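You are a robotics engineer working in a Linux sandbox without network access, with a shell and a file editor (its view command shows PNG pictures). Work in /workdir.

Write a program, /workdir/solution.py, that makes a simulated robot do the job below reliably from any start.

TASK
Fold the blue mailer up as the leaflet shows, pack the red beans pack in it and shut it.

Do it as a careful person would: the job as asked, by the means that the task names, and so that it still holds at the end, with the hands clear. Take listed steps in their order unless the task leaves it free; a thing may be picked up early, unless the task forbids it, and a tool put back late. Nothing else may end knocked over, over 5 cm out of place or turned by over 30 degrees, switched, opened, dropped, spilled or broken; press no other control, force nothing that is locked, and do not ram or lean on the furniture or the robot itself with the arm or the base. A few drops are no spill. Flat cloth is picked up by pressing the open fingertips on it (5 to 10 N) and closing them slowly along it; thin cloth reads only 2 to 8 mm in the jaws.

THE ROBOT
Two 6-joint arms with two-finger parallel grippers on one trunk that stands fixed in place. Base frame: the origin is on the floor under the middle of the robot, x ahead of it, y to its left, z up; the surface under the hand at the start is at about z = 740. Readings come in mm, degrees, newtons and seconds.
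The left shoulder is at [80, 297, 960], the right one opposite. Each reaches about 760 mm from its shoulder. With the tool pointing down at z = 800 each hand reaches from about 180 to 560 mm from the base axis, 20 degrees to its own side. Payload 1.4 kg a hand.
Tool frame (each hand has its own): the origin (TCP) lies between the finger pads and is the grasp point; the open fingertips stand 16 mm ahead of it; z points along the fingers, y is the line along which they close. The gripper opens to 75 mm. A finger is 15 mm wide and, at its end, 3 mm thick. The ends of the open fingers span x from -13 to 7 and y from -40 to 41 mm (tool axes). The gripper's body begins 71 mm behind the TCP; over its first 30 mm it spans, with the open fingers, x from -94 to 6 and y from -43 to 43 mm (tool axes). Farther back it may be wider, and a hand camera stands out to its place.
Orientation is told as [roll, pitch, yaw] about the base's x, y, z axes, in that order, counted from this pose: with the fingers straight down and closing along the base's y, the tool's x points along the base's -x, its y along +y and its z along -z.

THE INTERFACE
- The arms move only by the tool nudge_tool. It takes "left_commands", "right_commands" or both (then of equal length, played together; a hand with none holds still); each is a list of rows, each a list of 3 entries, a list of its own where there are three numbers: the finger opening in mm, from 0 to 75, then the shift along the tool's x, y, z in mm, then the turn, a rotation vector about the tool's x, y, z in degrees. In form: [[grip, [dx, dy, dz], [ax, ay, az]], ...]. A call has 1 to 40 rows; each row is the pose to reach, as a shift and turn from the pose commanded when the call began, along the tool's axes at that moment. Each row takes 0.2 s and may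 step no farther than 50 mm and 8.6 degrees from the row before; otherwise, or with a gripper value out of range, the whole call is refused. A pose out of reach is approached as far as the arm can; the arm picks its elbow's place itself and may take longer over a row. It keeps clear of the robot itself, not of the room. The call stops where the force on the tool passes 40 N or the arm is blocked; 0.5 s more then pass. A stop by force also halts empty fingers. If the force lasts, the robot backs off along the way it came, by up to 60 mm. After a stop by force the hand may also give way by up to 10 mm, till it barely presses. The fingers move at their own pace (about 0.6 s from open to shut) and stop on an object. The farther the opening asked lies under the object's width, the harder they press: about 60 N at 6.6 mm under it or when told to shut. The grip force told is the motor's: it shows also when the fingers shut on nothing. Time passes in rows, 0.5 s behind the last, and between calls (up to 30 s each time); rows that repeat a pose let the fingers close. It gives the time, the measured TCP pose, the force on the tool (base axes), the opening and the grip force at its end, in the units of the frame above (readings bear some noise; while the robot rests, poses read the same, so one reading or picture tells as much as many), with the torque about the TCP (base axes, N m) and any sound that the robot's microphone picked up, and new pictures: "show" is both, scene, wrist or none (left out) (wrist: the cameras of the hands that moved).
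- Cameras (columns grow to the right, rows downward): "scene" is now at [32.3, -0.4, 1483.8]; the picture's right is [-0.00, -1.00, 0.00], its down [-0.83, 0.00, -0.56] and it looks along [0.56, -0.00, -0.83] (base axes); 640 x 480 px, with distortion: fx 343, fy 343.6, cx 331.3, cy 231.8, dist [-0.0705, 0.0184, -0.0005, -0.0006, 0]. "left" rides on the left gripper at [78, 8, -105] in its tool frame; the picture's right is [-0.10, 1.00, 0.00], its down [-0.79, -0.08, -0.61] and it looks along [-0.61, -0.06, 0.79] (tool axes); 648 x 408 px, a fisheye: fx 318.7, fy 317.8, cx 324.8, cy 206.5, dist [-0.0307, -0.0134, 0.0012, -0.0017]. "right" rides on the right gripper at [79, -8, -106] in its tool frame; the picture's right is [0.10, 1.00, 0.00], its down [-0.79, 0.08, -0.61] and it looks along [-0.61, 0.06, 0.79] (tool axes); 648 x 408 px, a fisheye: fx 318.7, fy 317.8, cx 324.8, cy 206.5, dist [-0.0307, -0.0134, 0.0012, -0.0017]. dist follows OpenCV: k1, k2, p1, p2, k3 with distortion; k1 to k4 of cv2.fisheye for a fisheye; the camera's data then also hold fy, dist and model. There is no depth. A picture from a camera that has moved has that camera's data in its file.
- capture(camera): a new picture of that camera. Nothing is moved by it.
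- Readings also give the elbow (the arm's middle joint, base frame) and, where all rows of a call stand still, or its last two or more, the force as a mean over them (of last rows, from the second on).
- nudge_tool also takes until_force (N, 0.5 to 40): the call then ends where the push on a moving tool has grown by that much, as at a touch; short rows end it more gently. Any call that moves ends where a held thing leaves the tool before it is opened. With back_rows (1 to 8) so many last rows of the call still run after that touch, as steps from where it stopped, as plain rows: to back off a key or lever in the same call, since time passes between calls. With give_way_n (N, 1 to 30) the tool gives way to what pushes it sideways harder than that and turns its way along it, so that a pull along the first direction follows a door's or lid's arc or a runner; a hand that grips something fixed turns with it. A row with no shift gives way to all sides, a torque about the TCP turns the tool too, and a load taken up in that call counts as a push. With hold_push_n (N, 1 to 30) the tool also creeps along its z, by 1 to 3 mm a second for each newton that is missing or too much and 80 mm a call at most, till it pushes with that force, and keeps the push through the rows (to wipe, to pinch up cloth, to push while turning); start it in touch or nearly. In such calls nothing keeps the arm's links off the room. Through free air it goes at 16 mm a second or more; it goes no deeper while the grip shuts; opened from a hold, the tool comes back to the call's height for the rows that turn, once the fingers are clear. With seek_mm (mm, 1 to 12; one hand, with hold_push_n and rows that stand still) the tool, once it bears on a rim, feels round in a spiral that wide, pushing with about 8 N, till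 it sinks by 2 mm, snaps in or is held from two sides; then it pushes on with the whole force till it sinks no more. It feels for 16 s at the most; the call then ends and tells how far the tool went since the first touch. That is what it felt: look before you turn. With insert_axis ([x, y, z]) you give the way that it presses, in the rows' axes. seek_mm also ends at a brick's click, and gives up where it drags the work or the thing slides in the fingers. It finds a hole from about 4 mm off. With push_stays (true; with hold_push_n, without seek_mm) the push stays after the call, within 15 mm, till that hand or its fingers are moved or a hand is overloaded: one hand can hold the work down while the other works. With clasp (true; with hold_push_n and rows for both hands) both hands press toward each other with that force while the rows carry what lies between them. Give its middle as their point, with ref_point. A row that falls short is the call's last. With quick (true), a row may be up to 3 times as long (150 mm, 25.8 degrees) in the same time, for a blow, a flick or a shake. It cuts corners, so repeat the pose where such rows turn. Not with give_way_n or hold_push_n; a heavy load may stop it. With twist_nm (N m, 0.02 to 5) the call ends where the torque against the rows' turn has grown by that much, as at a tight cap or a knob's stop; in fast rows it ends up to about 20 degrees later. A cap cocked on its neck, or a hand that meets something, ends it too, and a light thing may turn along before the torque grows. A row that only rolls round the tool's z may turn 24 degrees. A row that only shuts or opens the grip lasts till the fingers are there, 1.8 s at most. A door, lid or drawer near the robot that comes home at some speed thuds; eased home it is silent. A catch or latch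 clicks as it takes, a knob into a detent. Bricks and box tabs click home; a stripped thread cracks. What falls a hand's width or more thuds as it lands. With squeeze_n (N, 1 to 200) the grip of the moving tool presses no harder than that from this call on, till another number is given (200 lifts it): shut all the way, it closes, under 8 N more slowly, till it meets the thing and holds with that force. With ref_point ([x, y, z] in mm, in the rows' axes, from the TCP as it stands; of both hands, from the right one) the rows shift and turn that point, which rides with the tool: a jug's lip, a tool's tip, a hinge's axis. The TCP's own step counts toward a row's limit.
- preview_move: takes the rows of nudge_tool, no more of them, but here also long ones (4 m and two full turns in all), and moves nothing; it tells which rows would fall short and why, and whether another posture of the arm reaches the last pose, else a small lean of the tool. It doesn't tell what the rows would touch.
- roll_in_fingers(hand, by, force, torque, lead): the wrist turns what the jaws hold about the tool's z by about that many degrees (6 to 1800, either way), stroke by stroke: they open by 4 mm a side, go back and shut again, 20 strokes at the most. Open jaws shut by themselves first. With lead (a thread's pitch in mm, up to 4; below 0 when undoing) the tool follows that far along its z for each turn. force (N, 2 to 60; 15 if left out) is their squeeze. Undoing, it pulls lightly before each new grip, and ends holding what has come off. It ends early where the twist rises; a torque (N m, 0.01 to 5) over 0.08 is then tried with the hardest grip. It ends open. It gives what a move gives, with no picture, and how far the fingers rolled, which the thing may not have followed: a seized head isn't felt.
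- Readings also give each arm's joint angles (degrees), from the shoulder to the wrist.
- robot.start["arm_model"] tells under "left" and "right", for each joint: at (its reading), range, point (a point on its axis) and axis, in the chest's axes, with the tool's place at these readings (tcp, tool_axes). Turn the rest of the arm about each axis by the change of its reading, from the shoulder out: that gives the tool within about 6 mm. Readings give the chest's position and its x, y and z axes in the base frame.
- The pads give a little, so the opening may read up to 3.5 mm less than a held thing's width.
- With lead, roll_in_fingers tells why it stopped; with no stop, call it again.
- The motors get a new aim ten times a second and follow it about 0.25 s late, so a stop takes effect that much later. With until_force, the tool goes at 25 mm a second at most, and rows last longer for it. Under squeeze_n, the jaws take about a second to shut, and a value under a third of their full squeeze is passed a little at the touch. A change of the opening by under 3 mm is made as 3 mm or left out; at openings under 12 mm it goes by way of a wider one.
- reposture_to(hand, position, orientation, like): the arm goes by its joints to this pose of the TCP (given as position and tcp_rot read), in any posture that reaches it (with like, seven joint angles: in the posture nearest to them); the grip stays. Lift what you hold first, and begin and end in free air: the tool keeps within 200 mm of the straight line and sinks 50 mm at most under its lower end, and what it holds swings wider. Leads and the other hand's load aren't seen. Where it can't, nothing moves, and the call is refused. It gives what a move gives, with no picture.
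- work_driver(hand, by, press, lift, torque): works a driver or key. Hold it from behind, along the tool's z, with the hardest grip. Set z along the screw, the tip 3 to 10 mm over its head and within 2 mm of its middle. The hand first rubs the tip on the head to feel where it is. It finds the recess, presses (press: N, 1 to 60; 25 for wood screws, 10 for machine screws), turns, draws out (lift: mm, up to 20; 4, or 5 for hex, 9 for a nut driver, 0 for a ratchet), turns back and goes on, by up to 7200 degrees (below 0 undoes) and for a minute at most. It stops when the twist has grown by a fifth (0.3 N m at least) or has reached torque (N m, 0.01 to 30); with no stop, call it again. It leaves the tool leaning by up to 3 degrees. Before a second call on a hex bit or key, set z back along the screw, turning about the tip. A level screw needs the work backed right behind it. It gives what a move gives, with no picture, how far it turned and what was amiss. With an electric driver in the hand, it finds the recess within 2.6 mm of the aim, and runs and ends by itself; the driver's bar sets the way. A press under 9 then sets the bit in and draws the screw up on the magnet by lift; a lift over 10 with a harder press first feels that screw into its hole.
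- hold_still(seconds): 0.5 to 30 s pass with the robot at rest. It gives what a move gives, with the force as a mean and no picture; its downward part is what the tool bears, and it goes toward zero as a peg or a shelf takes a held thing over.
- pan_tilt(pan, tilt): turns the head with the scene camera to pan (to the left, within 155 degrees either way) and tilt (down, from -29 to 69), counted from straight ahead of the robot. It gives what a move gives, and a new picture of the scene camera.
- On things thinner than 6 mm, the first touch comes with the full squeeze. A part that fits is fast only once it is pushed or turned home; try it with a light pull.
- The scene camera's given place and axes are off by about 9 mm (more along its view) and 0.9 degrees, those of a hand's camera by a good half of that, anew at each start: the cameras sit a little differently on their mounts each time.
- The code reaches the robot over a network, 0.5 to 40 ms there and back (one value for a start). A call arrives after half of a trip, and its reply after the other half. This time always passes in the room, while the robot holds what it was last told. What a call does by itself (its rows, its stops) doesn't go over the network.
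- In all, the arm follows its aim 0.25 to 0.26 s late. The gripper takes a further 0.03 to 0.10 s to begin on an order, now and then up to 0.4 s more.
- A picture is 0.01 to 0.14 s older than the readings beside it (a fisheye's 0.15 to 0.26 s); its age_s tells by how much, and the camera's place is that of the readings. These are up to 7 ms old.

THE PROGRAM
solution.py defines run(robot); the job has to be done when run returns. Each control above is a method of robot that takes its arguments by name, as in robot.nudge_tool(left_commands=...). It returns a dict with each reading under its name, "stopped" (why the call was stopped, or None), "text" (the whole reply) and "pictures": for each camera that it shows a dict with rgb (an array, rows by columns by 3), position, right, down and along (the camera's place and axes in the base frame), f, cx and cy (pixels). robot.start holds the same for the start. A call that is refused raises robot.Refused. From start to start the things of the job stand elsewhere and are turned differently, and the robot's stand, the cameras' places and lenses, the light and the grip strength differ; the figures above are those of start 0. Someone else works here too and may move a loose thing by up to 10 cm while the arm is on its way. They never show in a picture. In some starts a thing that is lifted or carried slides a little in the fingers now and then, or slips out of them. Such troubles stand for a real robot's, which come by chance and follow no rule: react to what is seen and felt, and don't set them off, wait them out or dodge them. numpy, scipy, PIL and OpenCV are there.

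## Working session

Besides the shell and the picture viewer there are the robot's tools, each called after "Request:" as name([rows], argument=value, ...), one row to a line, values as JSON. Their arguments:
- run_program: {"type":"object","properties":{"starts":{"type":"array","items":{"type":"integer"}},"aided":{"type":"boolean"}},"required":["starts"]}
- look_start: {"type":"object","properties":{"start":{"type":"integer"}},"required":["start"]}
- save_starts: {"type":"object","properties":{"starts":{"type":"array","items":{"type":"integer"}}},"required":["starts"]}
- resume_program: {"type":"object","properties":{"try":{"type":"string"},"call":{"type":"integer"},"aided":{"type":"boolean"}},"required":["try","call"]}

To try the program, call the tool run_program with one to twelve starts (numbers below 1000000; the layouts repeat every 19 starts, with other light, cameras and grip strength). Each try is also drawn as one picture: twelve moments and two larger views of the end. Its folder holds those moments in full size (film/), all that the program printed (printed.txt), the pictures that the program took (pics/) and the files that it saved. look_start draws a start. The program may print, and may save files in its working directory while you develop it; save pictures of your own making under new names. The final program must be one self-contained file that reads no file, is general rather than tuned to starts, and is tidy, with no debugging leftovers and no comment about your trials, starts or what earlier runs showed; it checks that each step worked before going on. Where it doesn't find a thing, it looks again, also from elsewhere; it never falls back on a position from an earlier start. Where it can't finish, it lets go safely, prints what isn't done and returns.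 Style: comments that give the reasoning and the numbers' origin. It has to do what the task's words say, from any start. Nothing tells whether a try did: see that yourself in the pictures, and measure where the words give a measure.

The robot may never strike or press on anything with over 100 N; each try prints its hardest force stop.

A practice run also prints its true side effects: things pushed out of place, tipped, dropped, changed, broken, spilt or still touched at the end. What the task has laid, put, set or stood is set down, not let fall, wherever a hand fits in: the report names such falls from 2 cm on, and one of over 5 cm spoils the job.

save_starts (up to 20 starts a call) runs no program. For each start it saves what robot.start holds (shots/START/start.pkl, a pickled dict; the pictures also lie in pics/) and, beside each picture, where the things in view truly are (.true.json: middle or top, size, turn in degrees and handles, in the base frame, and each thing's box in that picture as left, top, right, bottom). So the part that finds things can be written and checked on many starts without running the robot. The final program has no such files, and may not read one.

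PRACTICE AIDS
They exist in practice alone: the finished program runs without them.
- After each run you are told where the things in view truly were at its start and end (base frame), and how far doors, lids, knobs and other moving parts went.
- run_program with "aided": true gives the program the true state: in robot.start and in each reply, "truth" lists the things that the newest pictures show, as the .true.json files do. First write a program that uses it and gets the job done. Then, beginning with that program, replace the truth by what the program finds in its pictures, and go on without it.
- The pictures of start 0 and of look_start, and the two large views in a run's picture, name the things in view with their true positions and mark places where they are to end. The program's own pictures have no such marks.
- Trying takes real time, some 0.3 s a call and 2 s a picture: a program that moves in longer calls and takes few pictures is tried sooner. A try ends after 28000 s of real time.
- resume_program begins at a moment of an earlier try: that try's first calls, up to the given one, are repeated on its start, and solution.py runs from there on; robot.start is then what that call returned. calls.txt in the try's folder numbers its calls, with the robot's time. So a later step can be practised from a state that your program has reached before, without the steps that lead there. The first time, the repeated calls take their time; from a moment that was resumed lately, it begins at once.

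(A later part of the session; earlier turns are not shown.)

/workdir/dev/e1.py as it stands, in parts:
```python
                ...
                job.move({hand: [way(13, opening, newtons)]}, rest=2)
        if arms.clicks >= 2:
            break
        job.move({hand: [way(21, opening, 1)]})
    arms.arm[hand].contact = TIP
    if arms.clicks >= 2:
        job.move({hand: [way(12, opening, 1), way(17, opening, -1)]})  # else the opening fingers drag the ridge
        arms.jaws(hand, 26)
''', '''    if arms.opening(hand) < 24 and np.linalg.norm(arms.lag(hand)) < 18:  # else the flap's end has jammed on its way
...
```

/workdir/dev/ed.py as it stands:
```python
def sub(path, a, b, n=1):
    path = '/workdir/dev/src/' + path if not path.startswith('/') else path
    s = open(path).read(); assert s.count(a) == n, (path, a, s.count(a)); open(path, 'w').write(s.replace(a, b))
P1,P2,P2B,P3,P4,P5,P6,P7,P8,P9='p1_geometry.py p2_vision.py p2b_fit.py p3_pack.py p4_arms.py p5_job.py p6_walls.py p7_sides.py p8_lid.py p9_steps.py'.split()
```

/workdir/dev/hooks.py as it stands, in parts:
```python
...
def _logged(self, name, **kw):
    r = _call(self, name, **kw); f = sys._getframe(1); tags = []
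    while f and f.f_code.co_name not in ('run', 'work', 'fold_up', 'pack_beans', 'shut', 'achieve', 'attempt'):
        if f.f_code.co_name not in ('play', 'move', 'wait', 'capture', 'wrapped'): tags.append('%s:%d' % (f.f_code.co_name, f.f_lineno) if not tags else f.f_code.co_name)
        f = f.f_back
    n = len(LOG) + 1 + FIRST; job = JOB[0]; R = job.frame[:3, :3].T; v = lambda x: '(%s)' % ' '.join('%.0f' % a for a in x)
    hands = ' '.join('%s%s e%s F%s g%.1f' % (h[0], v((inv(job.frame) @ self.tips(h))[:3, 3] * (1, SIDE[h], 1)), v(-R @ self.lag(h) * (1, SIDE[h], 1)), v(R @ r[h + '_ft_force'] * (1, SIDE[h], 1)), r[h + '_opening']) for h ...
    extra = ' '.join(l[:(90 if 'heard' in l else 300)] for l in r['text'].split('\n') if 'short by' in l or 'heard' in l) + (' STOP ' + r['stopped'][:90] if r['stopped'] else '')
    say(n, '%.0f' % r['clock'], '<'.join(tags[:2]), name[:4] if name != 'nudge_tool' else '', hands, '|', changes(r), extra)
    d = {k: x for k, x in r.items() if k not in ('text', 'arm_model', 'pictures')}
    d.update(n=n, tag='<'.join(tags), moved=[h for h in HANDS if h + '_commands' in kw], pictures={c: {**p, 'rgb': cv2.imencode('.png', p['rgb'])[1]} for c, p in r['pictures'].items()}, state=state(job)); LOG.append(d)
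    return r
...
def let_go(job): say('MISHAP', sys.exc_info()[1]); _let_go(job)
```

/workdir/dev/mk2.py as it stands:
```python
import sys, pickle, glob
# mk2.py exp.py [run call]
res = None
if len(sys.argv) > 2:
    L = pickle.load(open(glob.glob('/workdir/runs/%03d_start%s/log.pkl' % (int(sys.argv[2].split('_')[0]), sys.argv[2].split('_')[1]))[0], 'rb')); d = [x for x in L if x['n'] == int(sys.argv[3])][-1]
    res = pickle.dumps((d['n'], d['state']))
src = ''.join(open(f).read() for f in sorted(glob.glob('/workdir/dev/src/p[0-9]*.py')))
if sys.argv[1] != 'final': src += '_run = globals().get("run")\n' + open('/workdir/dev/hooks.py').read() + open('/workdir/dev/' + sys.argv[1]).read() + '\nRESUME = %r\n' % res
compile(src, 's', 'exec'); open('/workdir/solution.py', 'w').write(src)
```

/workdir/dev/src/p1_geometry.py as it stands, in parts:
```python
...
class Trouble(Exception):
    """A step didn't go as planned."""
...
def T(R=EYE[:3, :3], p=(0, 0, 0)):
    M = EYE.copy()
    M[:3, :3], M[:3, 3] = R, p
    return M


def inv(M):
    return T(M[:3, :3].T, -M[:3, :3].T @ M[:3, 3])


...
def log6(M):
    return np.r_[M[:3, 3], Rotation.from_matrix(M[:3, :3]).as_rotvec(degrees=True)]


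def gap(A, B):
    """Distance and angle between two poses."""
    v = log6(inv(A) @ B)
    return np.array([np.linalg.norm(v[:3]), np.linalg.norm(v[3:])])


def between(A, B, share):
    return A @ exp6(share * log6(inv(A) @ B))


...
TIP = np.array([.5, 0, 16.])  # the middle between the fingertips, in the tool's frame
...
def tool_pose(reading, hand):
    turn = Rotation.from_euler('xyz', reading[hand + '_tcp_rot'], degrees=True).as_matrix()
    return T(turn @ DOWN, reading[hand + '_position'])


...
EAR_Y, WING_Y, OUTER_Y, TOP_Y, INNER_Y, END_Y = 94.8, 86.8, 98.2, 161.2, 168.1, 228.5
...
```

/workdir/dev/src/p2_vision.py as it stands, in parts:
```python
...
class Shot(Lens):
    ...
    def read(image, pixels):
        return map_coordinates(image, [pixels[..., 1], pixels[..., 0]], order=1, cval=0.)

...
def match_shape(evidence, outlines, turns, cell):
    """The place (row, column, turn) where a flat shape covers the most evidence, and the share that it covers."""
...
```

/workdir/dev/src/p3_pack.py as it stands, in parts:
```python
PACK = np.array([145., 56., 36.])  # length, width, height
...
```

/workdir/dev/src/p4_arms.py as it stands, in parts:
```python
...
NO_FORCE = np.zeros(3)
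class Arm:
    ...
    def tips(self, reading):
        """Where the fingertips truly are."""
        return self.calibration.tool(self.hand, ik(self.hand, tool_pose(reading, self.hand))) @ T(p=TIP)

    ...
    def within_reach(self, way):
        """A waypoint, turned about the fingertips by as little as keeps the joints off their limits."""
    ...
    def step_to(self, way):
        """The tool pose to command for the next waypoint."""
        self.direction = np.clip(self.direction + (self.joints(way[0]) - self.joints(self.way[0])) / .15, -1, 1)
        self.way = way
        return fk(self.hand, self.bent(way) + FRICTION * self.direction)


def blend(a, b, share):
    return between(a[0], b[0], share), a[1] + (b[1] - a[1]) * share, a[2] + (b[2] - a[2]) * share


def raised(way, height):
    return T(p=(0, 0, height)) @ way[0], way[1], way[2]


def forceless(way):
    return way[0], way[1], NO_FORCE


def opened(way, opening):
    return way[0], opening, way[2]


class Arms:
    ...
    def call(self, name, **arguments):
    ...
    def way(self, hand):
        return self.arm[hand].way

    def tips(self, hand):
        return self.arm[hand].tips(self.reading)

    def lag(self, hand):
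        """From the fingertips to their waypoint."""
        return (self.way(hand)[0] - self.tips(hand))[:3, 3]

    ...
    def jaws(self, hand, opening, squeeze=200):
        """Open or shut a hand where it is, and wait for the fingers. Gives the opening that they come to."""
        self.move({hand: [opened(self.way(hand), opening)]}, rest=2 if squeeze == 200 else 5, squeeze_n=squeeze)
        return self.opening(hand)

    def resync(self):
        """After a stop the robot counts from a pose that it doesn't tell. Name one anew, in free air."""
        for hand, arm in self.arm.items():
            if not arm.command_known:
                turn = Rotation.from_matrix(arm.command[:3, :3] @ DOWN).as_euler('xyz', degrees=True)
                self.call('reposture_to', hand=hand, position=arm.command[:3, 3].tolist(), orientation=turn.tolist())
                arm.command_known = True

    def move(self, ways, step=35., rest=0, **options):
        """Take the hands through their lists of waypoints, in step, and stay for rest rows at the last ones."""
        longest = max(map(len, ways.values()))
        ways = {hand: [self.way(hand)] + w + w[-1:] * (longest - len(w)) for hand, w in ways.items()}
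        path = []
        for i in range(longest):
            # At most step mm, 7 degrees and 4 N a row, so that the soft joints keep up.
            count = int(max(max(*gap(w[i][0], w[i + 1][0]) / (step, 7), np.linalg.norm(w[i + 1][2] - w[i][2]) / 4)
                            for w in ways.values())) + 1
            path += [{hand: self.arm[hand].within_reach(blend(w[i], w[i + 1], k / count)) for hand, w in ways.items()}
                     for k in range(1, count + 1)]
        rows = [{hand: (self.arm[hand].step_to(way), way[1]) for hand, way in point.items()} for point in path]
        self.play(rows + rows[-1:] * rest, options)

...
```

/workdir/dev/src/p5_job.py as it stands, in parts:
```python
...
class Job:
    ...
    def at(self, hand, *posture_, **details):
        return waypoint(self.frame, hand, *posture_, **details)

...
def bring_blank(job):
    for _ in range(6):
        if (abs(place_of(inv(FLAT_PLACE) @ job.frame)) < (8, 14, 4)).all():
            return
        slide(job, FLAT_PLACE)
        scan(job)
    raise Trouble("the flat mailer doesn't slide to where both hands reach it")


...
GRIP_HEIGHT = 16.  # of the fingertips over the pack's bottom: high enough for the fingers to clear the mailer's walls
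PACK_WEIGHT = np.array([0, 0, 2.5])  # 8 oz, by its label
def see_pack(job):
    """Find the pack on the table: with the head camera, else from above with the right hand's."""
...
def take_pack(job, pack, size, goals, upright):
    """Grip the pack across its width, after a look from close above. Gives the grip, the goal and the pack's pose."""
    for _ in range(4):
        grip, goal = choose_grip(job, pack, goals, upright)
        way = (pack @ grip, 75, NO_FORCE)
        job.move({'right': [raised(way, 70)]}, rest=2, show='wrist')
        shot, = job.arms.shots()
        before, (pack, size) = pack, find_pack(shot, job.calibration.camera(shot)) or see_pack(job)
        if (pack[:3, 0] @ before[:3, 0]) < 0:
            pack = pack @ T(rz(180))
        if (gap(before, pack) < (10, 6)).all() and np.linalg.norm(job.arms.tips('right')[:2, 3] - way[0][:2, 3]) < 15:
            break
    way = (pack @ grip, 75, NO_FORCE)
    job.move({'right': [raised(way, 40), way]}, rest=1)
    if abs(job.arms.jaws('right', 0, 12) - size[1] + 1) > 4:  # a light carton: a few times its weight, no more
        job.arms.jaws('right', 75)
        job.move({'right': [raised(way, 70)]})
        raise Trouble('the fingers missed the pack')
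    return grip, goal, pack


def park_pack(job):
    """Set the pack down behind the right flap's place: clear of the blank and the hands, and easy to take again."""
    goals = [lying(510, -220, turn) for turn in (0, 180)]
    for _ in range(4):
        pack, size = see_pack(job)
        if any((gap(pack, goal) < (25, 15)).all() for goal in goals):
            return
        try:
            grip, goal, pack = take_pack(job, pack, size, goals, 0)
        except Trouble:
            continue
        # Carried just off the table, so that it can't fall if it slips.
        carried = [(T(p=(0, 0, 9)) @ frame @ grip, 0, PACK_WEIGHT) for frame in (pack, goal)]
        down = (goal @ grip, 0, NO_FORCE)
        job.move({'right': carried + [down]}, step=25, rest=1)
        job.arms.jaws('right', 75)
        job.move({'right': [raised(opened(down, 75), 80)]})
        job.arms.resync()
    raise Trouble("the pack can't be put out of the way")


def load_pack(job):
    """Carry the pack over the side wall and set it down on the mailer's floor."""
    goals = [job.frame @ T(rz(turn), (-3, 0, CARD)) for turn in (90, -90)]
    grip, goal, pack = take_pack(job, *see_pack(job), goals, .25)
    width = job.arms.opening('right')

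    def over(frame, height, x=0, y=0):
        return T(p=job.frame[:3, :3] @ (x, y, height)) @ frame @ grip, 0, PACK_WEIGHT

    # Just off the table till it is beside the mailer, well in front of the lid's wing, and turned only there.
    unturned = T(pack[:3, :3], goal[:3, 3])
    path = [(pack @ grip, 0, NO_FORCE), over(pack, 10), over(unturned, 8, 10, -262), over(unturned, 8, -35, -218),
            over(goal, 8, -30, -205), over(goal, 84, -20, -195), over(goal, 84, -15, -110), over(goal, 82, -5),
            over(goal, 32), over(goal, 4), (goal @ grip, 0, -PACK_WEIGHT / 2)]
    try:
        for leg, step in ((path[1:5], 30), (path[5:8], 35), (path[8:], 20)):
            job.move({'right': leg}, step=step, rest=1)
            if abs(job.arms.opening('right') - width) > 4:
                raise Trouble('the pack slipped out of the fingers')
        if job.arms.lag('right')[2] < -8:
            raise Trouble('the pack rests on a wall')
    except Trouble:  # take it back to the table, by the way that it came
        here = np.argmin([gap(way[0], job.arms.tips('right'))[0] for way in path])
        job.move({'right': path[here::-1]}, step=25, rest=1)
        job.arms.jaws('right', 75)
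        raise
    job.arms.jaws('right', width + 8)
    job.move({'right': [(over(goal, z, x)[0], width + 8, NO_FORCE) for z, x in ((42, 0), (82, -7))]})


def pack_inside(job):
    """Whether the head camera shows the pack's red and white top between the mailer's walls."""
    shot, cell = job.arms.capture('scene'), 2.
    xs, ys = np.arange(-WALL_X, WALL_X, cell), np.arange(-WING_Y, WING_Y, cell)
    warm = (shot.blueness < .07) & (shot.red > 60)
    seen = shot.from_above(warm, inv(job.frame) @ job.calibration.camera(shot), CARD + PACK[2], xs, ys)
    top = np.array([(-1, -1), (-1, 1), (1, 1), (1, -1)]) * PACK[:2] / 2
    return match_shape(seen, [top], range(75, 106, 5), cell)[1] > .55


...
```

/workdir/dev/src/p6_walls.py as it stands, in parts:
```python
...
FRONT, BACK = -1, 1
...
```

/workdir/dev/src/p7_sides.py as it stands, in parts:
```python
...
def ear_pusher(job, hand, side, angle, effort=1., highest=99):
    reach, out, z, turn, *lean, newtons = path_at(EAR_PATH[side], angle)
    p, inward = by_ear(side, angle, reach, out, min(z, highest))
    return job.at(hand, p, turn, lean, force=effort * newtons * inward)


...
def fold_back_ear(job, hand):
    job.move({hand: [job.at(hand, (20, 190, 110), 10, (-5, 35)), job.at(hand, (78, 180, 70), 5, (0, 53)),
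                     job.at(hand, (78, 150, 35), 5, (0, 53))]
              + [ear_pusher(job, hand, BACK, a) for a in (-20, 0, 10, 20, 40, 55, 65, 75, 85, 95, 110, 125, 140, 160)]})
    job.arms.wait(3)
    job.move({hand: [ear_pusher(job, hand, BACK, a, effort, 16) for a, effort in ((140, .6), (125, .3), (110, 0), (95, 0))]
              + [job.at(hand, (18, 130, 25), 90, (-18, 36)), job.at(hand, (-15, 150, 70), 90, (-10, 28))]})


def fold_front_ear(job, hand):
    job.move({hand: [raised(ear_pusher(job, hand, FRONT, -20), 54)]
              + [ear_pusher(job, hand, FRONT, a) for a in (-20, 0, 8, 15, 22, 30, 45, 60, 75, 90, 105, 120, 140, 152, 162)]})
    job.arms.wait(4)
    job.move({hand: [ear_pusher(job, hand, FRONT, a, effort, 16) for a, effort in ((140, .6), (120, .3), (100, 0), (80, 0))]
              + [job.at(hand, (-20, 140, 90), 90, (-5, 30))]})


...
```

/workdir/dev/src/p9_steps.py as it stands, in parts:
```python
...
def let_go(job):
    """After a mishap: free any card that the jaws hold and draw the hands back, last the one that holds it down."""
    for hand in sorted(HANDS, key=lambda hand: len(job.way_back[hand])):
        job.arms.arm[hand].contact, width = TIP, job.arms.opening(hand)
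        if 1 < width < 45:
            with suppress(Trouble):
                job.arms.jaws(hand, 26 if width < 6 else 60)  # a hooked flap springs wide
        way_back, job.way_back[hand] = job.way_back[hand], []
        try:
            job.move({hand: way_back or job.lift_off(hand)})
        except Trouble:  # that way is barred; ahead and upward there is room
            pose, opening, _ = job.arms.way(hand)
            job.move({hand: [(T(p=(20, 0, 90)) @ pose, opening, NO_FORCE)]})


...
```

```bash
cd /workdir/dev && cat > e3.py <<'E'
from ed import *
# ears that the overbending has splayed
sub(P7, '''    job.move({hand: [job.at(hand, (20, 190, 110), 10, (-5, 35)), job.at(hand, (78, 180, 70), 5, (0, 53)),
                     job.at(hand, (78, 150, 35), 5, (0, 53))]
              + [ear_pusher(job, hand, BACK, a) for a in (-20, 0, 10, 20, 40, 55, 65, 75, 85, 95, 110, 125, 140, 160)]})
''', '''    # Overbending the walls has splayed the ears by up to 20 degrees, so the finger begins well behind them.
    job.move({hand: [job.at(hand, (25, 195, 110), 10, (-5, 35)), job.at(hand, (92, 185, 70), 5, (0, 53)),
                     job.at(hand, (94, 155, 38), 5, (0, 53)), ear_pusher(job, hand, BACK, -50)]})
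    job.move({hand: [ear_pusher(job, hand, BACK, a)
                     for a in (-30, -15, 0, 10, 20, 40, 55, 65, 75, 85, 95, 110, 125, 140, 160)]})
''')
sub(P7, '''    job.move({hand: [raised(ear_pusher(job, hand, FRONT, -20), 54)]
              + [ear_pusher(job, hand, FRONT, a) for a in (-20, 0, 8, 15, 22, 30, 45, 60, 75, 90, 105, 120, 140, 152, 162)]})
''', '''    job.move({hand: [raised(ear_pusher(job, hand, FRONT, -34), 54)]
              + [ear_pusher(job, hand, FRONT, a)
                 for a in (-34, -15, 0, 8, 15, 22, 30, 45, 60, 75, 90, 105, 120, 140, 152, 162)]})
''')
# unload before the contact point changes
sub(P7, '''    arms.arm[hand].contact = TIP
    if arms.clicks >= 2:
        job.move({hand: [way(12, opening, 1), way(17, opening, -1)]})  # else the opening fingers drag the ridge
''', '''    if arms.clicks >= 2:
        job.move({hand: [way(12, opening, 1), way(17, opening, -1)]})  # else the opening fingers drag the ridge
    arms.arm[hand].contact = TIP
''')
s = open('src/p4_arms.py').read(); i = s.index('    def move(self, ways')
s = s[:i] + '''    def move(self, ways, step=35., rest=0, carrying=False, **options):
        """Take the hands through their lists of waypoints, in step, and stay for rest rows at the last ones."""
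        longest = max(map(len, ways.values()))
        ways = {hand: [self.way(hand)] + w + w[-1:] * (longest - len(w)) for hand, w in ways.items()}
        path = []
        for i in range(longest):
            # At most step mm, 7 degrees and 4 N a row, so that the soft joints keep up.
            count = int(max(max(*gap(w[i][0], w[i + 1][0]) / (step, 7), np.linalg.norm(w[i + 1][2] - w[i][2]) / 4)
                            for w in ways.values())) + 1
            path += [{hand: self.arm[hand].within_reach(blend(w[i], w[i + 1], k / count)) for hand, w in ways.items()}
                     for k in range(1, count + 1)]
        rows = [{hand: (self.arm[hand].step_to(way), way[1]) for hand, way in point.items()} for point in path]
        try:
            self.play(rows + rows[-1:] * rest, carrying, options)
        except Trouble:
            for hand, arm in self.arm.items():  # go on from where the hands are; jaws that grip stay shut
                arm.way = (self.tips(hand), self.opening(hand) * (self.reading[hand + '_finger_force'] < 3), NO_FORCE)
            raise

    def play(self, rows, carrying, options):
        """Send rows, each a tool pose and an opening by hand, in as few calls as will do."""
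        for _ in range(20):
            path = [{hand: (self.arm[hand].command, None) for hand in rows[0]}]
            for row in rows:
                last = path[-1]
                count = int(max((gap(last[hand][0], row[hand][0]) / self.ROW).max() for hand in row)) + 1
                path += [{hand: (between(last[hand][0], pose, k / count), opening)
                          for hand, (pose, opening) in row.items()} for k in range(1, count + 1)]
            rows = path[41:]
            why = self.send(path[:41], {k: v for k, v in options.items() if k != 'show' or not rows})
            if why:
                held = {hand: (arm.command, arm.way[1]) for hand, arm in self.arm.items()}
                for hand, arm in self.arm.items():
                    arm.command, arm.command_known = tool_pose(self.reading, hand), False
                if carrying or 'left the tool' not in why:
                    raise Trouble(why)
                # Card that gives way between the jaws counts as lost. Go on; the steps check their grips themselves.
                rows = [{**held, **row} for row in path[max(int(re.search(r'row (\\d+)', why)[1]), 1):]]
            if not rows:
                return
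        raise Trouble('the move is stopped again and again')

    def send(self, path, options):
        """One call, for the rows that follow the present commands in path. Gives why it was stopped, if it was."""
        for hand, (start, _) in path[0].items():
            steps = [log6(inv(start) @ row[hand][0]) for row in path[1:]]
            options[hand + '_commands'] = [[min(float(row[hand][1]), 75.), v[:3].tolist(), v[3:].tolist()]
                                           for row, v in zip(path[1:], steps)]
        reply = self.call('nudge_tool', **options)
        for hand, (pose, _) in path[-1].items():
            self.arm[hand].command = pose
        short = re.search(r'\\(row (\\d+): [^)]*short by ([\\d.]+)', reply['text'])
        if short and not reply['stopped']:  # that row was the last, and the commands stay about as far as it got
            for hand in path[0]:
                asked, before = (path[int(short[1]) - k][hand][0] for k in (0, 1))
                self.arm[hand].command = between(asked, before, min(float(short[2]) / (gap(asked, before)[0] + .1), 1))
                self.arm[hand].command_known = False
            raise Trouble('a row fell short')
        return reply['stopped']


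'''
open('src/p4_arms.py', 'w').write(s)
# the pack
sub(P5, '''    job.move({'right': [raised(way, 40), way]}, rest=1)
''', '''    # The pack may have been moved since. A halt just under its top shows gently whether a finger has landed on it.
    job.move({'right': [raised(way, 40), raised(way, size[2] - GRIP_HEIGHT - 10)]}, rest=1)
    if job.arms.lag('right')[2] > -5:
        job.move({'right': [way]}, rest=1)
''')
sub(P5, '''    if abs(job.arms.jaws('right', 0, 12) - size[1] + 1) > 4:  # a light carton: a few times its weight, no more
        job.arms.jaws('right', 75)
        job.move({'right': [raised(way, 70)]})
        raise Trouble('the fingers missed the pack')
    return grip, goal, pack
''', '''        if abs(job.arms.jaws('right', 0, 12) - size[1] + 1) < 4:  # a light carton: a few times its weight, no more
            return grip, goal, pack
    raise Trouble('the fingers missed the pack')


def leave_pack(job, opening=75):
    job.arms.jaws('right', opening)
    job.move({'right': [raised(forceless(job.arms.way('right')), 80)]})
''')
sub(P5, '''            grip, goal, pack = take_pack(job, pack, size, goals, 0)
        except Trouble:
            continue
        # Carried just off the table, so that it can't fall if it slips.
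        carried = [(T(p=(0, 0, 9)) @ frame @ grip, 0, PACK_WEIGHT) for frame in (pack, goal)]
        down = (goal @ grip, 0, NO_FORCE)
        job.move({'right': carried + [down]}, step=25, rest=1)
        job.arms.jaws('right', 75)
        job.move({'right': [raised(opened(down, 75), 80)]})
        job.arms.resync()
''', '''            grip, goal, pack = take_pack(job, pack, size, goals, 0)
            # Carried just off the table, so that it can't fall far if it slips.
            carried = [(T(p=(0, 0, 9)) @ frame @ grip, 0, PACK_WEIGHT) for frame in (pack, goal)]
            job.move({'right': carried + [(goal @ grip, 0, NO_FORCE)]}, step=25, rest=1, carrying=True)
        except Trouble as trouble:
            print('Mishap:', trouble)
        leave_pack(job)
        job.arms.resync()
''')
sub(P5, '''    for _ in range(4):
        pack, size = see_pack(job)
        if any(''', '''    for _ in range(6):
        pack, size = see_pack(job)
        if any(''')
sub(P5, '''            job.move({'right': leg}, step=step, rest=1)
            if abs(job.arms.opening('right') - width) > 4:
                raise Trouble('the pack slipped out of the fingers')
        if job.arms.lag('right')[2] < -8:
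            raise Trouble('the pack rests on a wall')
    except Trouble:  # take it back to the table, by the way that it came
        here = np.argmin([gap(way[0], job.arms.tips('right'))[0] for way in path])
        job.move({'right': path[here::-1]}, step=25, rest=1)
        job.arms.jaws('right', 75)
        raise
''', '''            job.move({'right': leg}, step=step, rest=1, carrying=True)
            if not held():
                raise Trouble('the pack slipped out of the fingers')
        if job.arms.lag('right')[2] < -22:  # more than it may have slid down in the fingers
            raise Trouble('the pack rests on a wall')
    except Trouble:
        if held():  # take it back to the table, by the way that it came
            here = np.argmin([gap(way[0], job.arms.tips('right'))[0] for way in path])
            job.move({'right': path[here::-1]}, step=25, rest=1, carrying=True)
            leave_pack(job)
        raise
''')
sub(P5, '''    # Just off the table till it is beside''', '''    def held():
        return abs(job.arms.opening('right') - width) < 4

    # Just off the table till it is beside''')
sub(P5, '''    return match_shape(seen, [top], range(75, 106, 5), cell)[1] > .55
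''', '''    (_, column, _), share = match_shape(seen, [top], range(75, 106, 5), cell)
    return share > .55 and abs(ys[column]) < WING_Y - PACK[0] / 2 + 8  # farther out, it would lean on a side wall
''')
E
PYTHONPATH=. python3 e3.py && grep -n "def let_go" -A14 src/p9_steps.py | head -3; OMP_NUM_THREADS=1 timeout 280 python3 cals.py earsl earsr earsLl earsLr pack 2>&1 | grep -v right_back_wall | tail; OMP_NUM_THREADS=1 timeout 280 python3 chk.py earsL earsR | cut -c1-220
```

```text
23:def let_go(job):
24-    """After a mishap: free any card that the jaws hold and draw the hands back, last the one that holds it down."""
25-    for hand in sorted(HANDS, key=lambda hand: len(job.way_back[hand])):
9
pack load_pack:273r n38  sep -13 med 18 plW/l4 @32 [  0. -20.   8.]
pack load_pack:284r n1  sep 10 med 35 finW/l4c @0 [-19.2 -20.   -8. ]
pack load_pack:285r n4  sep -14 med 18 plW/l4 @2 [  0. -20.   8.]
pack withdraw:63l n8  sep -12 med 18 plW/l4 @0 [  0. -20.   8.]
pack withdraw:63r n8  sep -12 med 18 plW/l4 @0 [  0. -20.   8.]
-- earsL
press_down:57 r n17  plate/front 3@11
fold_back_ear:51 l n31  plate/left inner -1@5 plate/left front ear 3@19
fold_back_ear:54 l n8  plate/left front ear -1@2 cam/left inner 3@0
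fold_front_ear:59 l n20  base/front 1@19 fing/front 2@19
withdraw:63 r n20  plate/front 3@0
-- earsR
press_down:57 l n17  j5/tuck 3@8 plate/front 3@11
fold_back_ear:51 r n31  plate/right front ear 3@19
fold_back_ear:54 r n8  plate/right front ear -1@2
fold_front_ear:59 r n20  base/front 1@19 fing/front 2@19
withdraw:63 l n20  plate/front 3@0 j5/tuck 3@5
```

```bash
cd /workdir/dev && cat > e4.py <<'E'
from ed import *
sub(P5, '''

def leave_pack(job, opening=75):
    job.arms.jaws('right', opening)
    job.move({'right': [raised(forceless(job.arms.way('right')), 80)]})
''', '')
sub(P5, '''            job.move({'right': carried + [(goal @ grip, 0, NO_FORCE)]}, step=25, rest=1, carrying=True)
        except Trouble as trouble:
            print('Mishap:', trouble)
        leave_pack(job)
''', '''            job.move({'right': carried + [(goal @ grip, 0, NO_FORCE)]}, step=25, rest=1, carrying=True)
            job.arms.jaws('right', 75)
            job.move({'right': [raised(job.arms.way('right'), 80)]})
        except Trouble as trouble:
            print('Mishap:', trouble)
            let_go(job)
''')
sub(P5, '''            leave_pack(job)
        raise''', '''        raise''')
sub(P5, '''        if any((gap(pack, goal) < (25, 15)).all() for goal in goals):
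            return
''', '''        job.arms.resync()
        if any((gap(pack, goal) < (25, 15)).all() for goal in goals):
            return
''')
sub(P5, '''            let_go(job)
        job.arms.resync()
''', '''            let_go(job)
''')
sub(P9, '''        if 1 < width < 45:
            with suppress(Trouble):
                job.arms.jaws(hand, 26 if width < 6 else 60)  # a hooked flap springs wide
''', '''        if 1 < width < 70:
            with suppress(Trouble):
                job.arms.jaws(hand, 26 if width < 6 else 60 if width < 45 else 75)  # a hooked flap springs wide
''')
sub(P9, 'free any card that the jaws hold', 'free what the jaws hold')
E
PYTHONPATH=. python3 e4.py && sed -n '/^def take_pack/,/^def prepare/p' src/p5_job.py && sed -i "s/not in ('play', 'move',/not in ('send', 'play', 'move',/" hooks.py && python3 mk2.py x0.py
```

```text
def take_pack(job, pack, size, goals, upright):
    """Grip the pack across its width, after a look from close above. Gives the grip, the goal and the pack's pose."""
    for _ in range(4):
        grip, goal = choose_grip(job, pack, goals, upright)
        way = (pack @ grip, 75, NO_FORCE)
        job.move({'right': [raised(way, 70)]}, rest=2, show='wrist')
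        shot, = job.arms.shots()
        before, (pack, size) = pack, find_pack(shot, job.calibration.camera(shot)) or see_pack(job)
        if (pack[:3, 0] @ before[:3, 0]) < 0:
            pack = pack @ T(rz(180))
        if (gap(before, pack) < (10, 6)).all() and np.linalg.norm(job.arms.tips('right')[:2, 3] - way[0][:2, 3]) < 15:
            break
    way = (pack @ grip, 75, NO_FORCE)
    # The pack may have been moved since. A halt just under its top shows gently whether a finger has landed on it.
    job.move({'right': [raised(way, 40), raised(way, size[2] - GRIP_HEIGHT - 10)]}, rest=1)
    if job.arms.lag('right')[2] > -5:
        job.move({'right': [way]}, rest=1)
        if abs(job.arms.jaws('right', 0, 12) - size[1] + 1) < 4:  # a light carton: a few times its weight, no more
            return grip, goal, pack
    raise Trouble('the fingers missed the pack')


def park_pack(job):
    """Set the pack down behind the right flap's place: clear of the blank and the hands, and easy to take again."""
    goals = [lying(510, -220, turn) for turn in (0, 180)]
    for _ in range(6):
        pack, size = see_pack(job)
        job.arms.resync()
        if any((gap(pack, goal) < (25, 15)).all() for goal in goals):
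            return
        try:
            grip, goal, pack = take_pack(job, pack, size, goals, 0)
            # Carried just off the table, so that it can't fall far if it slips.
            carried = [(T(p=(0, 0, 9)) @ frame @ grip, 0, PACK_WEIGHT) for frame in (pack, goal)]
            job.move({'right': carried + [(goal @ grip, 0, NO_FORCE)]}, step=25, rest=1, carrying=True)
            job.arms.jaws('right', 75)
            job.move({'right': [raised(job.arms.way('right'), 80)]})
        except Trouble as trouble:
            print('Mishap:', trouble)
            let_go(job)
    raise Trouble("the pack can't be put out of the way")


def load_pack(job):
    """Carry the pack over the side wall and set it down on the mailer's floor."""
    goals = [job.frame @ T(rz(turn), (-3, 0, CARD)) for turn in (90, -90)]
    grip, goal, pack = take_pack(job, *see_pack(job), goals, .25)
    width = job.arms.opening('right')

    def over(frame, height, x=0, y=0):
        return T(p=job.frame[:3, :3] @ (x, y, height)) @ frame @ grip, 0, PACK_WEIGHT

    def held():
        return abs(job.arms.opening('right') - width) < 4

    # Just off the table till it is beside the mailer, well in front of the lid's wing, and turned only there.
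    unturned = T(pack[:3, :3], goal[:3, 3])
    path = [(pack @ grip, 0, NO_FORCE), over(pack, 10), over(unturned, 8, 10, -262), over(unturned, 8, -35, -218),
            over(goal, 8, -30, -205), over(goal, 84, -20, -195), over(goal, 84, -15, -110), over(goal, 82, -5),
            over(goal, 32), over(goal, 4), (goal @ grip, 0, -PACK_WEIGHT / 2)]
    try:
        for leg, step in ((path[1:5], 30), (path[5:8], 35), (path[8:], 20)):
            job.move({'right': leg}, step=step, rest=1, carrying=True)
            if not held():
                raise Trouble('the pack slipped out of the fingers')
        if job.arms.lag('right')[2] < -22:  # more than it may have slid down in the fingers
            raise Trouble('the pack rests on a wall')
    except Trouble:
        if held():  # take it back to the table, by the way that it came
            here = np.argmin([gap(way[0], job.arms.tips('right'))[0] for way in path])
            job.move({'right': path[here::-1]}, step=25, rest=1, carrying=True)
        raise
    job.arms.jaws('right', width + 8)
    job.move({'right': [(over(goal, z, x)[0], width + 8, NO_FORCE) for z, x in ((42, 0), (82, -7))]})


def pack_inside(job):
    """Whether the head camera shows the pack's red and white top between the mailer's walls."""
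    shot, cell = job.arms.capture('scene'), 2.
    xs, ys = np.arange(-WALL_X, WALL_X, cell), np.arange(-WING_Y, WING_Y, cell)
    warm = (shot.blueness < .07) & (shot.red > 60)
    seen = shot.from_above(warm, inv(job.frame) @ job.calibration.camera(shot), CARD + PACK[2], xs, ys)
    top = np.array([(-1, -1), (-1, 1), (1, 1), (1, -1)]) * PACK[:2] / 2
    (_, column, _), share = match_shape(seen, [top], range(75, 106, 5), cell)
    return share > .55 and abs(ys[column]) < WING_Y - PACK[0] / 2 + 8  # farther out, it would lean on a side wall


def prepare(job):
```

Request:
run_program(starts=[218,214,217,219,224,225,226,227,228,229,230,231], aided=true)

```text
start 218: the program ran to its end; ended at 731 s after 261 calls; force stops 0; side effects: none; picture: runs/086_start218/film.png
truly, at the start (base frame, mm): blue mailer middle [250.0, 99.0, 741.0], turned -86.0 degrees; red beans pack middle [463.0, -103.0, 758.0], turned 135.0 degrees; blue mailer inside top [254.0, 99.0, 743.0], turned -86.0 degrees; toothpick cup middle [302.0, -471.0, 774.0], turned -90.0 degrees; carrying knob middle [282.0, -391.0, 755.0], turned -90.0 degrees; cayenne shaker middle [372.0, -401.0, 774.0], turned -90.0 degrees; salt shaker middle [432.0, -471.0, 774.0], turned -90.0 degrees; blue mailer back wall middle [335.0, 104.0, 741.0], turned to -0.0 degrees (shut 90.0, open 0.0); blue mailer left back ear middle [326.0, 223.0, 741.0], turned to 0.0 degrees (shut 90.0, open 0.0); blue mailer left outer wall middle [241.0, 228.0, 741.0], turned to -0.0 degrees (shut 90.0, open 0.0); blue mailer left wall top middle [239.0, 263.0, 741.0], turned to 0.0 degrees (shut 90.0, open 0.0); blue mailer left lid wing middle [412.0, 220.0, 741.0], turned to 0.0 degrees (shut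 90.0, open 0.0); blue mailer lid middle [419.0, 110.0, 741.0], turned to -0.0 degrees (shut 90.0, open 0.0); blue mailer front wall middle [165.0, 93.0, 741.0], turned to 0.0 degrees (shut 90.0, open 0.0); blue mailer left front ear middle [158.0, 211.0, 741.0], turned to -0.0 degrees (shut 90.0, open 0.0); blue mailer left inner wall middle [236.0, 297.0, 741.0], turned to 0.0 degrees (shut 90.0, open 0.0)
truly, at the end (base frame, mm): blue mailer left wall top middle [366.0, 154.0, 805.0], turned to 78.7 degrees (shut 90.0, open 0.0); blue mailer right wall top middle [361.0, -36.0, 805.0], turned to 79.4 degrees (shut 90.0, open 0.0); blue mailer left outer wall middle [366.0, 157.0, 773.0], turned to 89.7 degrees (shut 90.0, open 0.0); blue mailer right outer wall middle [361.0, -40.0, 773.0], turned to 89.7 degrees (shut 90.0, open 0.0); blue mailer left inner wall middle [365.0, 150.0, 775.0], turned to 100.5 degrees (shut 90.0, open 0.0); blue mailer right inner wall middle [361.0, -33.0, 775.0], turned to 99.8 degrees (shut 90.0, open 0.0); blue mailer lid middle [364.0, 59.0, 802.0], turned to 91.4 degrees (shut 90.0, open 0.0); blue mailer front wall middle [309.0, 60.0, 773.0], turned to 89.3 degrees (shut 90.0, open 0.0); blue mailer tuck flap middle [312.0, 60.0, 772.0], turned to 88.2 degrees (shut 90.0, open 0.0); blue mailer back wall middle [417.0, 58.0, 773.0], turned to 91.1 degrees (shut 90.0, open 0.0); cayenne shaker middle [372.0, -401.0, 774.0], turned -90.0 degrees; carrying knob middle [282.0, -391.0, 755.0], turned -90.0 degrees; toothpick cup middle [302.0, -471.0, 774.0], turned -90.0 degrees; leaflet middle [703.0, 195.0, 873.0], turned -88.0 degrees; salt shaker middle [432.0, -471.0, 774.0], turned -90.0 degrees
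truly, parts that move: blue mailer back wall turns from 90 (shut) to 0 (open) degrees: -0 at the start, -0 to 150.2 on the way, 91.1 at the end; blue mailer left back ear turns from 90 (shut) to 0 (open) degrees: 0 at the start, -35.7 to 158.6 on the way, 89.5 at the end; blue mailer left outer wall turns from 90 (shut) to 0 (open) degrees: -0 at the start, -0.1 to 90.5 on the way, 89.7 at the end; blue mailer left wall top turns from 90 (shut) to 0 (open) degrees: 0 at the start, 0 to 80.5 on the way, 78.7 at the end; blue mailer left lid wing turns from 90 (shut) to 0 (open) degrees: 0 at the start, 0 to 165.1 on the way, 94 at the end; blue mailer lid turns from 90 (shut) to 0 (open) degrees: -0 at the start, -28.4 to 91.4 on the way, 91.4 at the end; blue mailer front wall turns from 90 (shut) to 0 (open) degrees: 0 at the start, 0 to 144.5 on the way, 89.3 at the end; blue mailer left front ear turns from 90 (shut) to 0 (open) degrees: -0 at the start, -18.1 to 151.2 on the way, 89.5 at the end
The mailer is folded, packed and shut.
real 963

start 214: the program ran to its end; ended at 738 s after 264 calls; force stops 0; side effects: none; picture: runs/086_start214/film.png
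truly, at the start (base frame, mm): blue mailer middle [416.0, 208.0, 741.0], turned -59.0 degrees; red beans pack middle [451.0, -107.0, 758.0], turned 145.0 degrees; blue mailer inside top [419.0, 210.0, 743.0], turned -59.0 degrees; toothpick cup middle [402.0, -421.0, 774.0], turned -90.0 degrees; carrying knob middle [382.0, -341.0, 755.0], turned -90.0 degrees; blue mailer left front ear middle [283.0, 267.0, 741.0], turned to -0.0 degrees (shut 90.0, open 0.0); blue mailer left outer wall middle [349.0, 320.0, 741.0], turned to -0.0 degrees (shut 90.0, open 0.0); blue mailer front wall middle [343.0, 164.0, 741.0], turned to 0.0 degrees (shut 90.0, open 0.0); cayenne shaker middle [472.0, -351.0, 774.0], turned -90.0 degrees; blue mailer left wall top middle [332.0, 350.0, 741.0], turned to 0.0 degrees (shut 90.0, open 0.0); blue mailer left inner wall middle [314.0, 379.0, 741.0], turned to 0.0 degrees (shut 90.0, open 0.0); blue mailer left back ear middle [427.0, 353.0, 741.0], turned to 0.0 degrees (shut 90.0, open 0.0); salt shaker middle [532.0, -421.0, 774.0], turned -90.0 degrees; blue mailer back wall middle [489.0, 252.0, 741.0], turned to -0.0 degrees (shut 90.0, open 0.0); blue mailer right front ear middle [404.0, 63.0, 741.0], turned to -0.0 degrees (shut 90.0, open 0.0); blue mailer right outer wall middle [482.0, 96.0, 741.0], turned to -0.0 degrees (shut 90.0, open 0.0)
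truly, at the end (base frame, mm): blue mailer right wall top middle [370.0, -40.0, 805.0], turned to 78.5 degrees (shut 90.0, open 0.0); blue mailer left wall top middle [372.0, 150.0, 805.0], turned to 78.9 degrees (shut 90.0, open 0.0); blue mailer left outer wall middle [372.0, 153.0, 773.0], turned to 89.7 degrees (shut 90.0, open 0.0); blue mailer right outer wall middle [370.0, -44.0, 773.0], turned to 89.7 degrees (shut 90.0, open 0.0); blue mailer left inner wall middle [372.0, 146.0, 775.0], turned to 100.3 degrees (shut 90.0, open 0.0); blue mailer right inner wall middle [370.0, -37.0, 775.0], turned to 100.7 degrees (shut 90.0, open 0.0); blue mailer lid middle [371.0, 55.0, 802.0], turned to 91.5 degrees (shut 90.0, open 0.0); blue mailer front wall middle [317.0, 56.0, 773.0], turned to 89.3 degrees (shut 90.0, open 0.0); blue mailer tuck flap middle [320.0, 56.0, 772.0], turned to 88.1 degrees (shut 90.0, open 0.0); blue mailer back wall middle [424.0, 54.0, 773.0], turned to 91.0 degrees (shut 90.0, open 0.0); carrying knob middle [382.0, -341.0, 755.0], turned -90.0 degrees; cayenne shaker middle [472.0, -351.0, 774.0], turned -90.0 degrees; toothpick cup middle [402.0, -421.0, 774.0], turned -90.0 degrees; salt shaker middle [532.0, -421.0, 774.0], turned -90.0 degrees
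truly, parts that move: blue mailer left front ear turns from 90 (shut) to 0 (open) degrees: -0 at the start, -15.6 to 147.6 on the way, 90 at the end; blue mailer left outer wall turns from 90 (shut) to 0 (open) degrees: -0 at the start, -0.5 to 90.5 on the way, 89.7 at the end; blue mailer front wall turns from 90 (shut) to 0 (open) degrees: 0 at the start, 0 to 143.7 on the way, 89.3 at the end; blue mailer left wall top turns from 90 (shut) to 0 (open) degrees: 0 at the start, 0 to 80.3 on the way, 78.9 at the end; blue mailer left inner wall turns from 90 (shut) to 0 (open) degrees: 0 at the start, 0 to 154.2 on the way, 100.3 at the end; blue mailer left back ear turns from 90 (shut) to 0 (open) degrees: 0 at the start, -27.8 to 158.7 on the way, 89.5 at the end; blue mailer back wall turns from 90 (shut) to 0 (open) degrees: -0 at the start, -0 to 148.3 on the way, 91 at the end; blue mailer right front ear turns from 90 (shut) to 0 (open) degrees: -0 at the start, -16.1 to 144.6 on the way, 89.5 at the end
The mailer is folded, packed and shut.
real 995

start 217: the program ran to its end; ended at 54 s after 25 calls; force stops 1, the hardest at 40 N; side effects: none; picture: runs/086_start217/film.png
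truly, at the start (base frame, mm): blue mailer middle [355.0, 300.0, 741.0], turned -72.0 degrees; red beans pack middle [558.0, -67.0, 758.0], turned -8.0 degrees; blue mailer inside top [358.0, 302.0, 743.0], turned -72.0 degrees; toothpick cup middle [352.0, -371.0, 774.0], turned -90.0 degrees; carrying knob middle [332.0, -291.0, 755.0], turned -90.0 degrees; cayenne shaker middle [422.0, -301.0, 774.0], turned -90.0 degrees; blue mailer front wall middle [273.0, 274.0, 741.0], turned to 0.0 degrees (shut 90.0, open 0.0); salt shaker middle [482.0, -371.0, 774.0], turned -90.0 degrees; blue mailer left front ear middle [238.0, 388.0, 741.0], turned to -0.0 degrees (shut 90.0, open 0.0); blue mailer right front ear middle [311.0, 162.0, 741.0], turned to -0.0 degrees (shut 90.0, open 0.0); blue mailer left outer wall middle [315.0, 424.0, 741.0], turned to -0.0 degrees (shut 90.0, open 0.0); blue mailer right outer wall middle [394.0, 177.0, 741.0], turned to -0.0 degrees (shut 90.0, open 0.0); blue mailer back wall middle [436.0, 327.0, 741.0], turned to -0.0 degrees (shut 90.0, open 0.0); blue mailer left wall top middle [304.0, 457.0, 741.0], turned to 0.0 degrees (shut 90.0, open 0.0); blue mailer right wall top middle [405.0, 144.0, 741.0], turned to 0.0 degrees (shut 90.0, open 0.0); blue mailer left back ear middle [398.0, 439.0, 741.0], turned to 0.0 degrees (shut 90.0, open 0.0)
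truly, at the end (base frame, mm): blue mailer middle [345.0, 183.0, 742.0], turned -80.0 degrees; red beans pack middle [503.0, -220.0, 758.0], turned -1.0 degrees; blue mailer inside top [349.0, 183.0, 743.0], turned -80.0 degrees; blue mailer left outer wall middle [324.0, 311.0, 742.0], turned to 0.0 degrees (shut 90.0, open 0.0); blue mailer left wall top middle [318.0, 345.0, 742.0], turned to 0.1 degrees (shut 90.0, open 0.0); blue mailer right inner wall middle [378.0, -14.0, 742.0], turned to 0.0 degrees (shut 90.0, open 0.0); blue mailer left back ear middle [408.0, 314.0, 742.0], turned to 0.0 degrees (shut 90.0, open 0.0); blue mailer left inner wall middle [312.0, 379.0, 742.0], turned to 0.0 degrees (shut 90.0, open 0.0); blue mailer right wall top middle [373.0, 20.0, 742.0], turned to -0.0 degrees (shut 90.0, open 0.0); blue mailer left front ear middle [242.0, 286.0, 742.0], turned to 0.0 degrees (shut 90.0, open 0.0); blue mailer back wall middle [430.0, 197.0, 742.0], turned to 0.0 degrees (shut 90.0, open 0.0); blue mailer right outer wall middle [367.0, 55.0, 742.0], turned to 0.0 degrees (shut 90.0, open 0.0); blue mailer left lid wing middle [494.0, 320.0, 742.0], turned to 0.0 degrees (shut 90.0, open 0.0); blue mailer right front ear middle [282.0, 52.0, 742.0], turned to 0.0 degrees (shut 90.0, open 0.0); blue mailer front wall middle [261.0, 169.0, 742.0], turned to 0.0 degrees (shut 90.0, open 0.0); blue mailer right back ear middle [448.0, 80.0, 742.0], turned to 0.0 degrees (shut 90.0, open 0.0)
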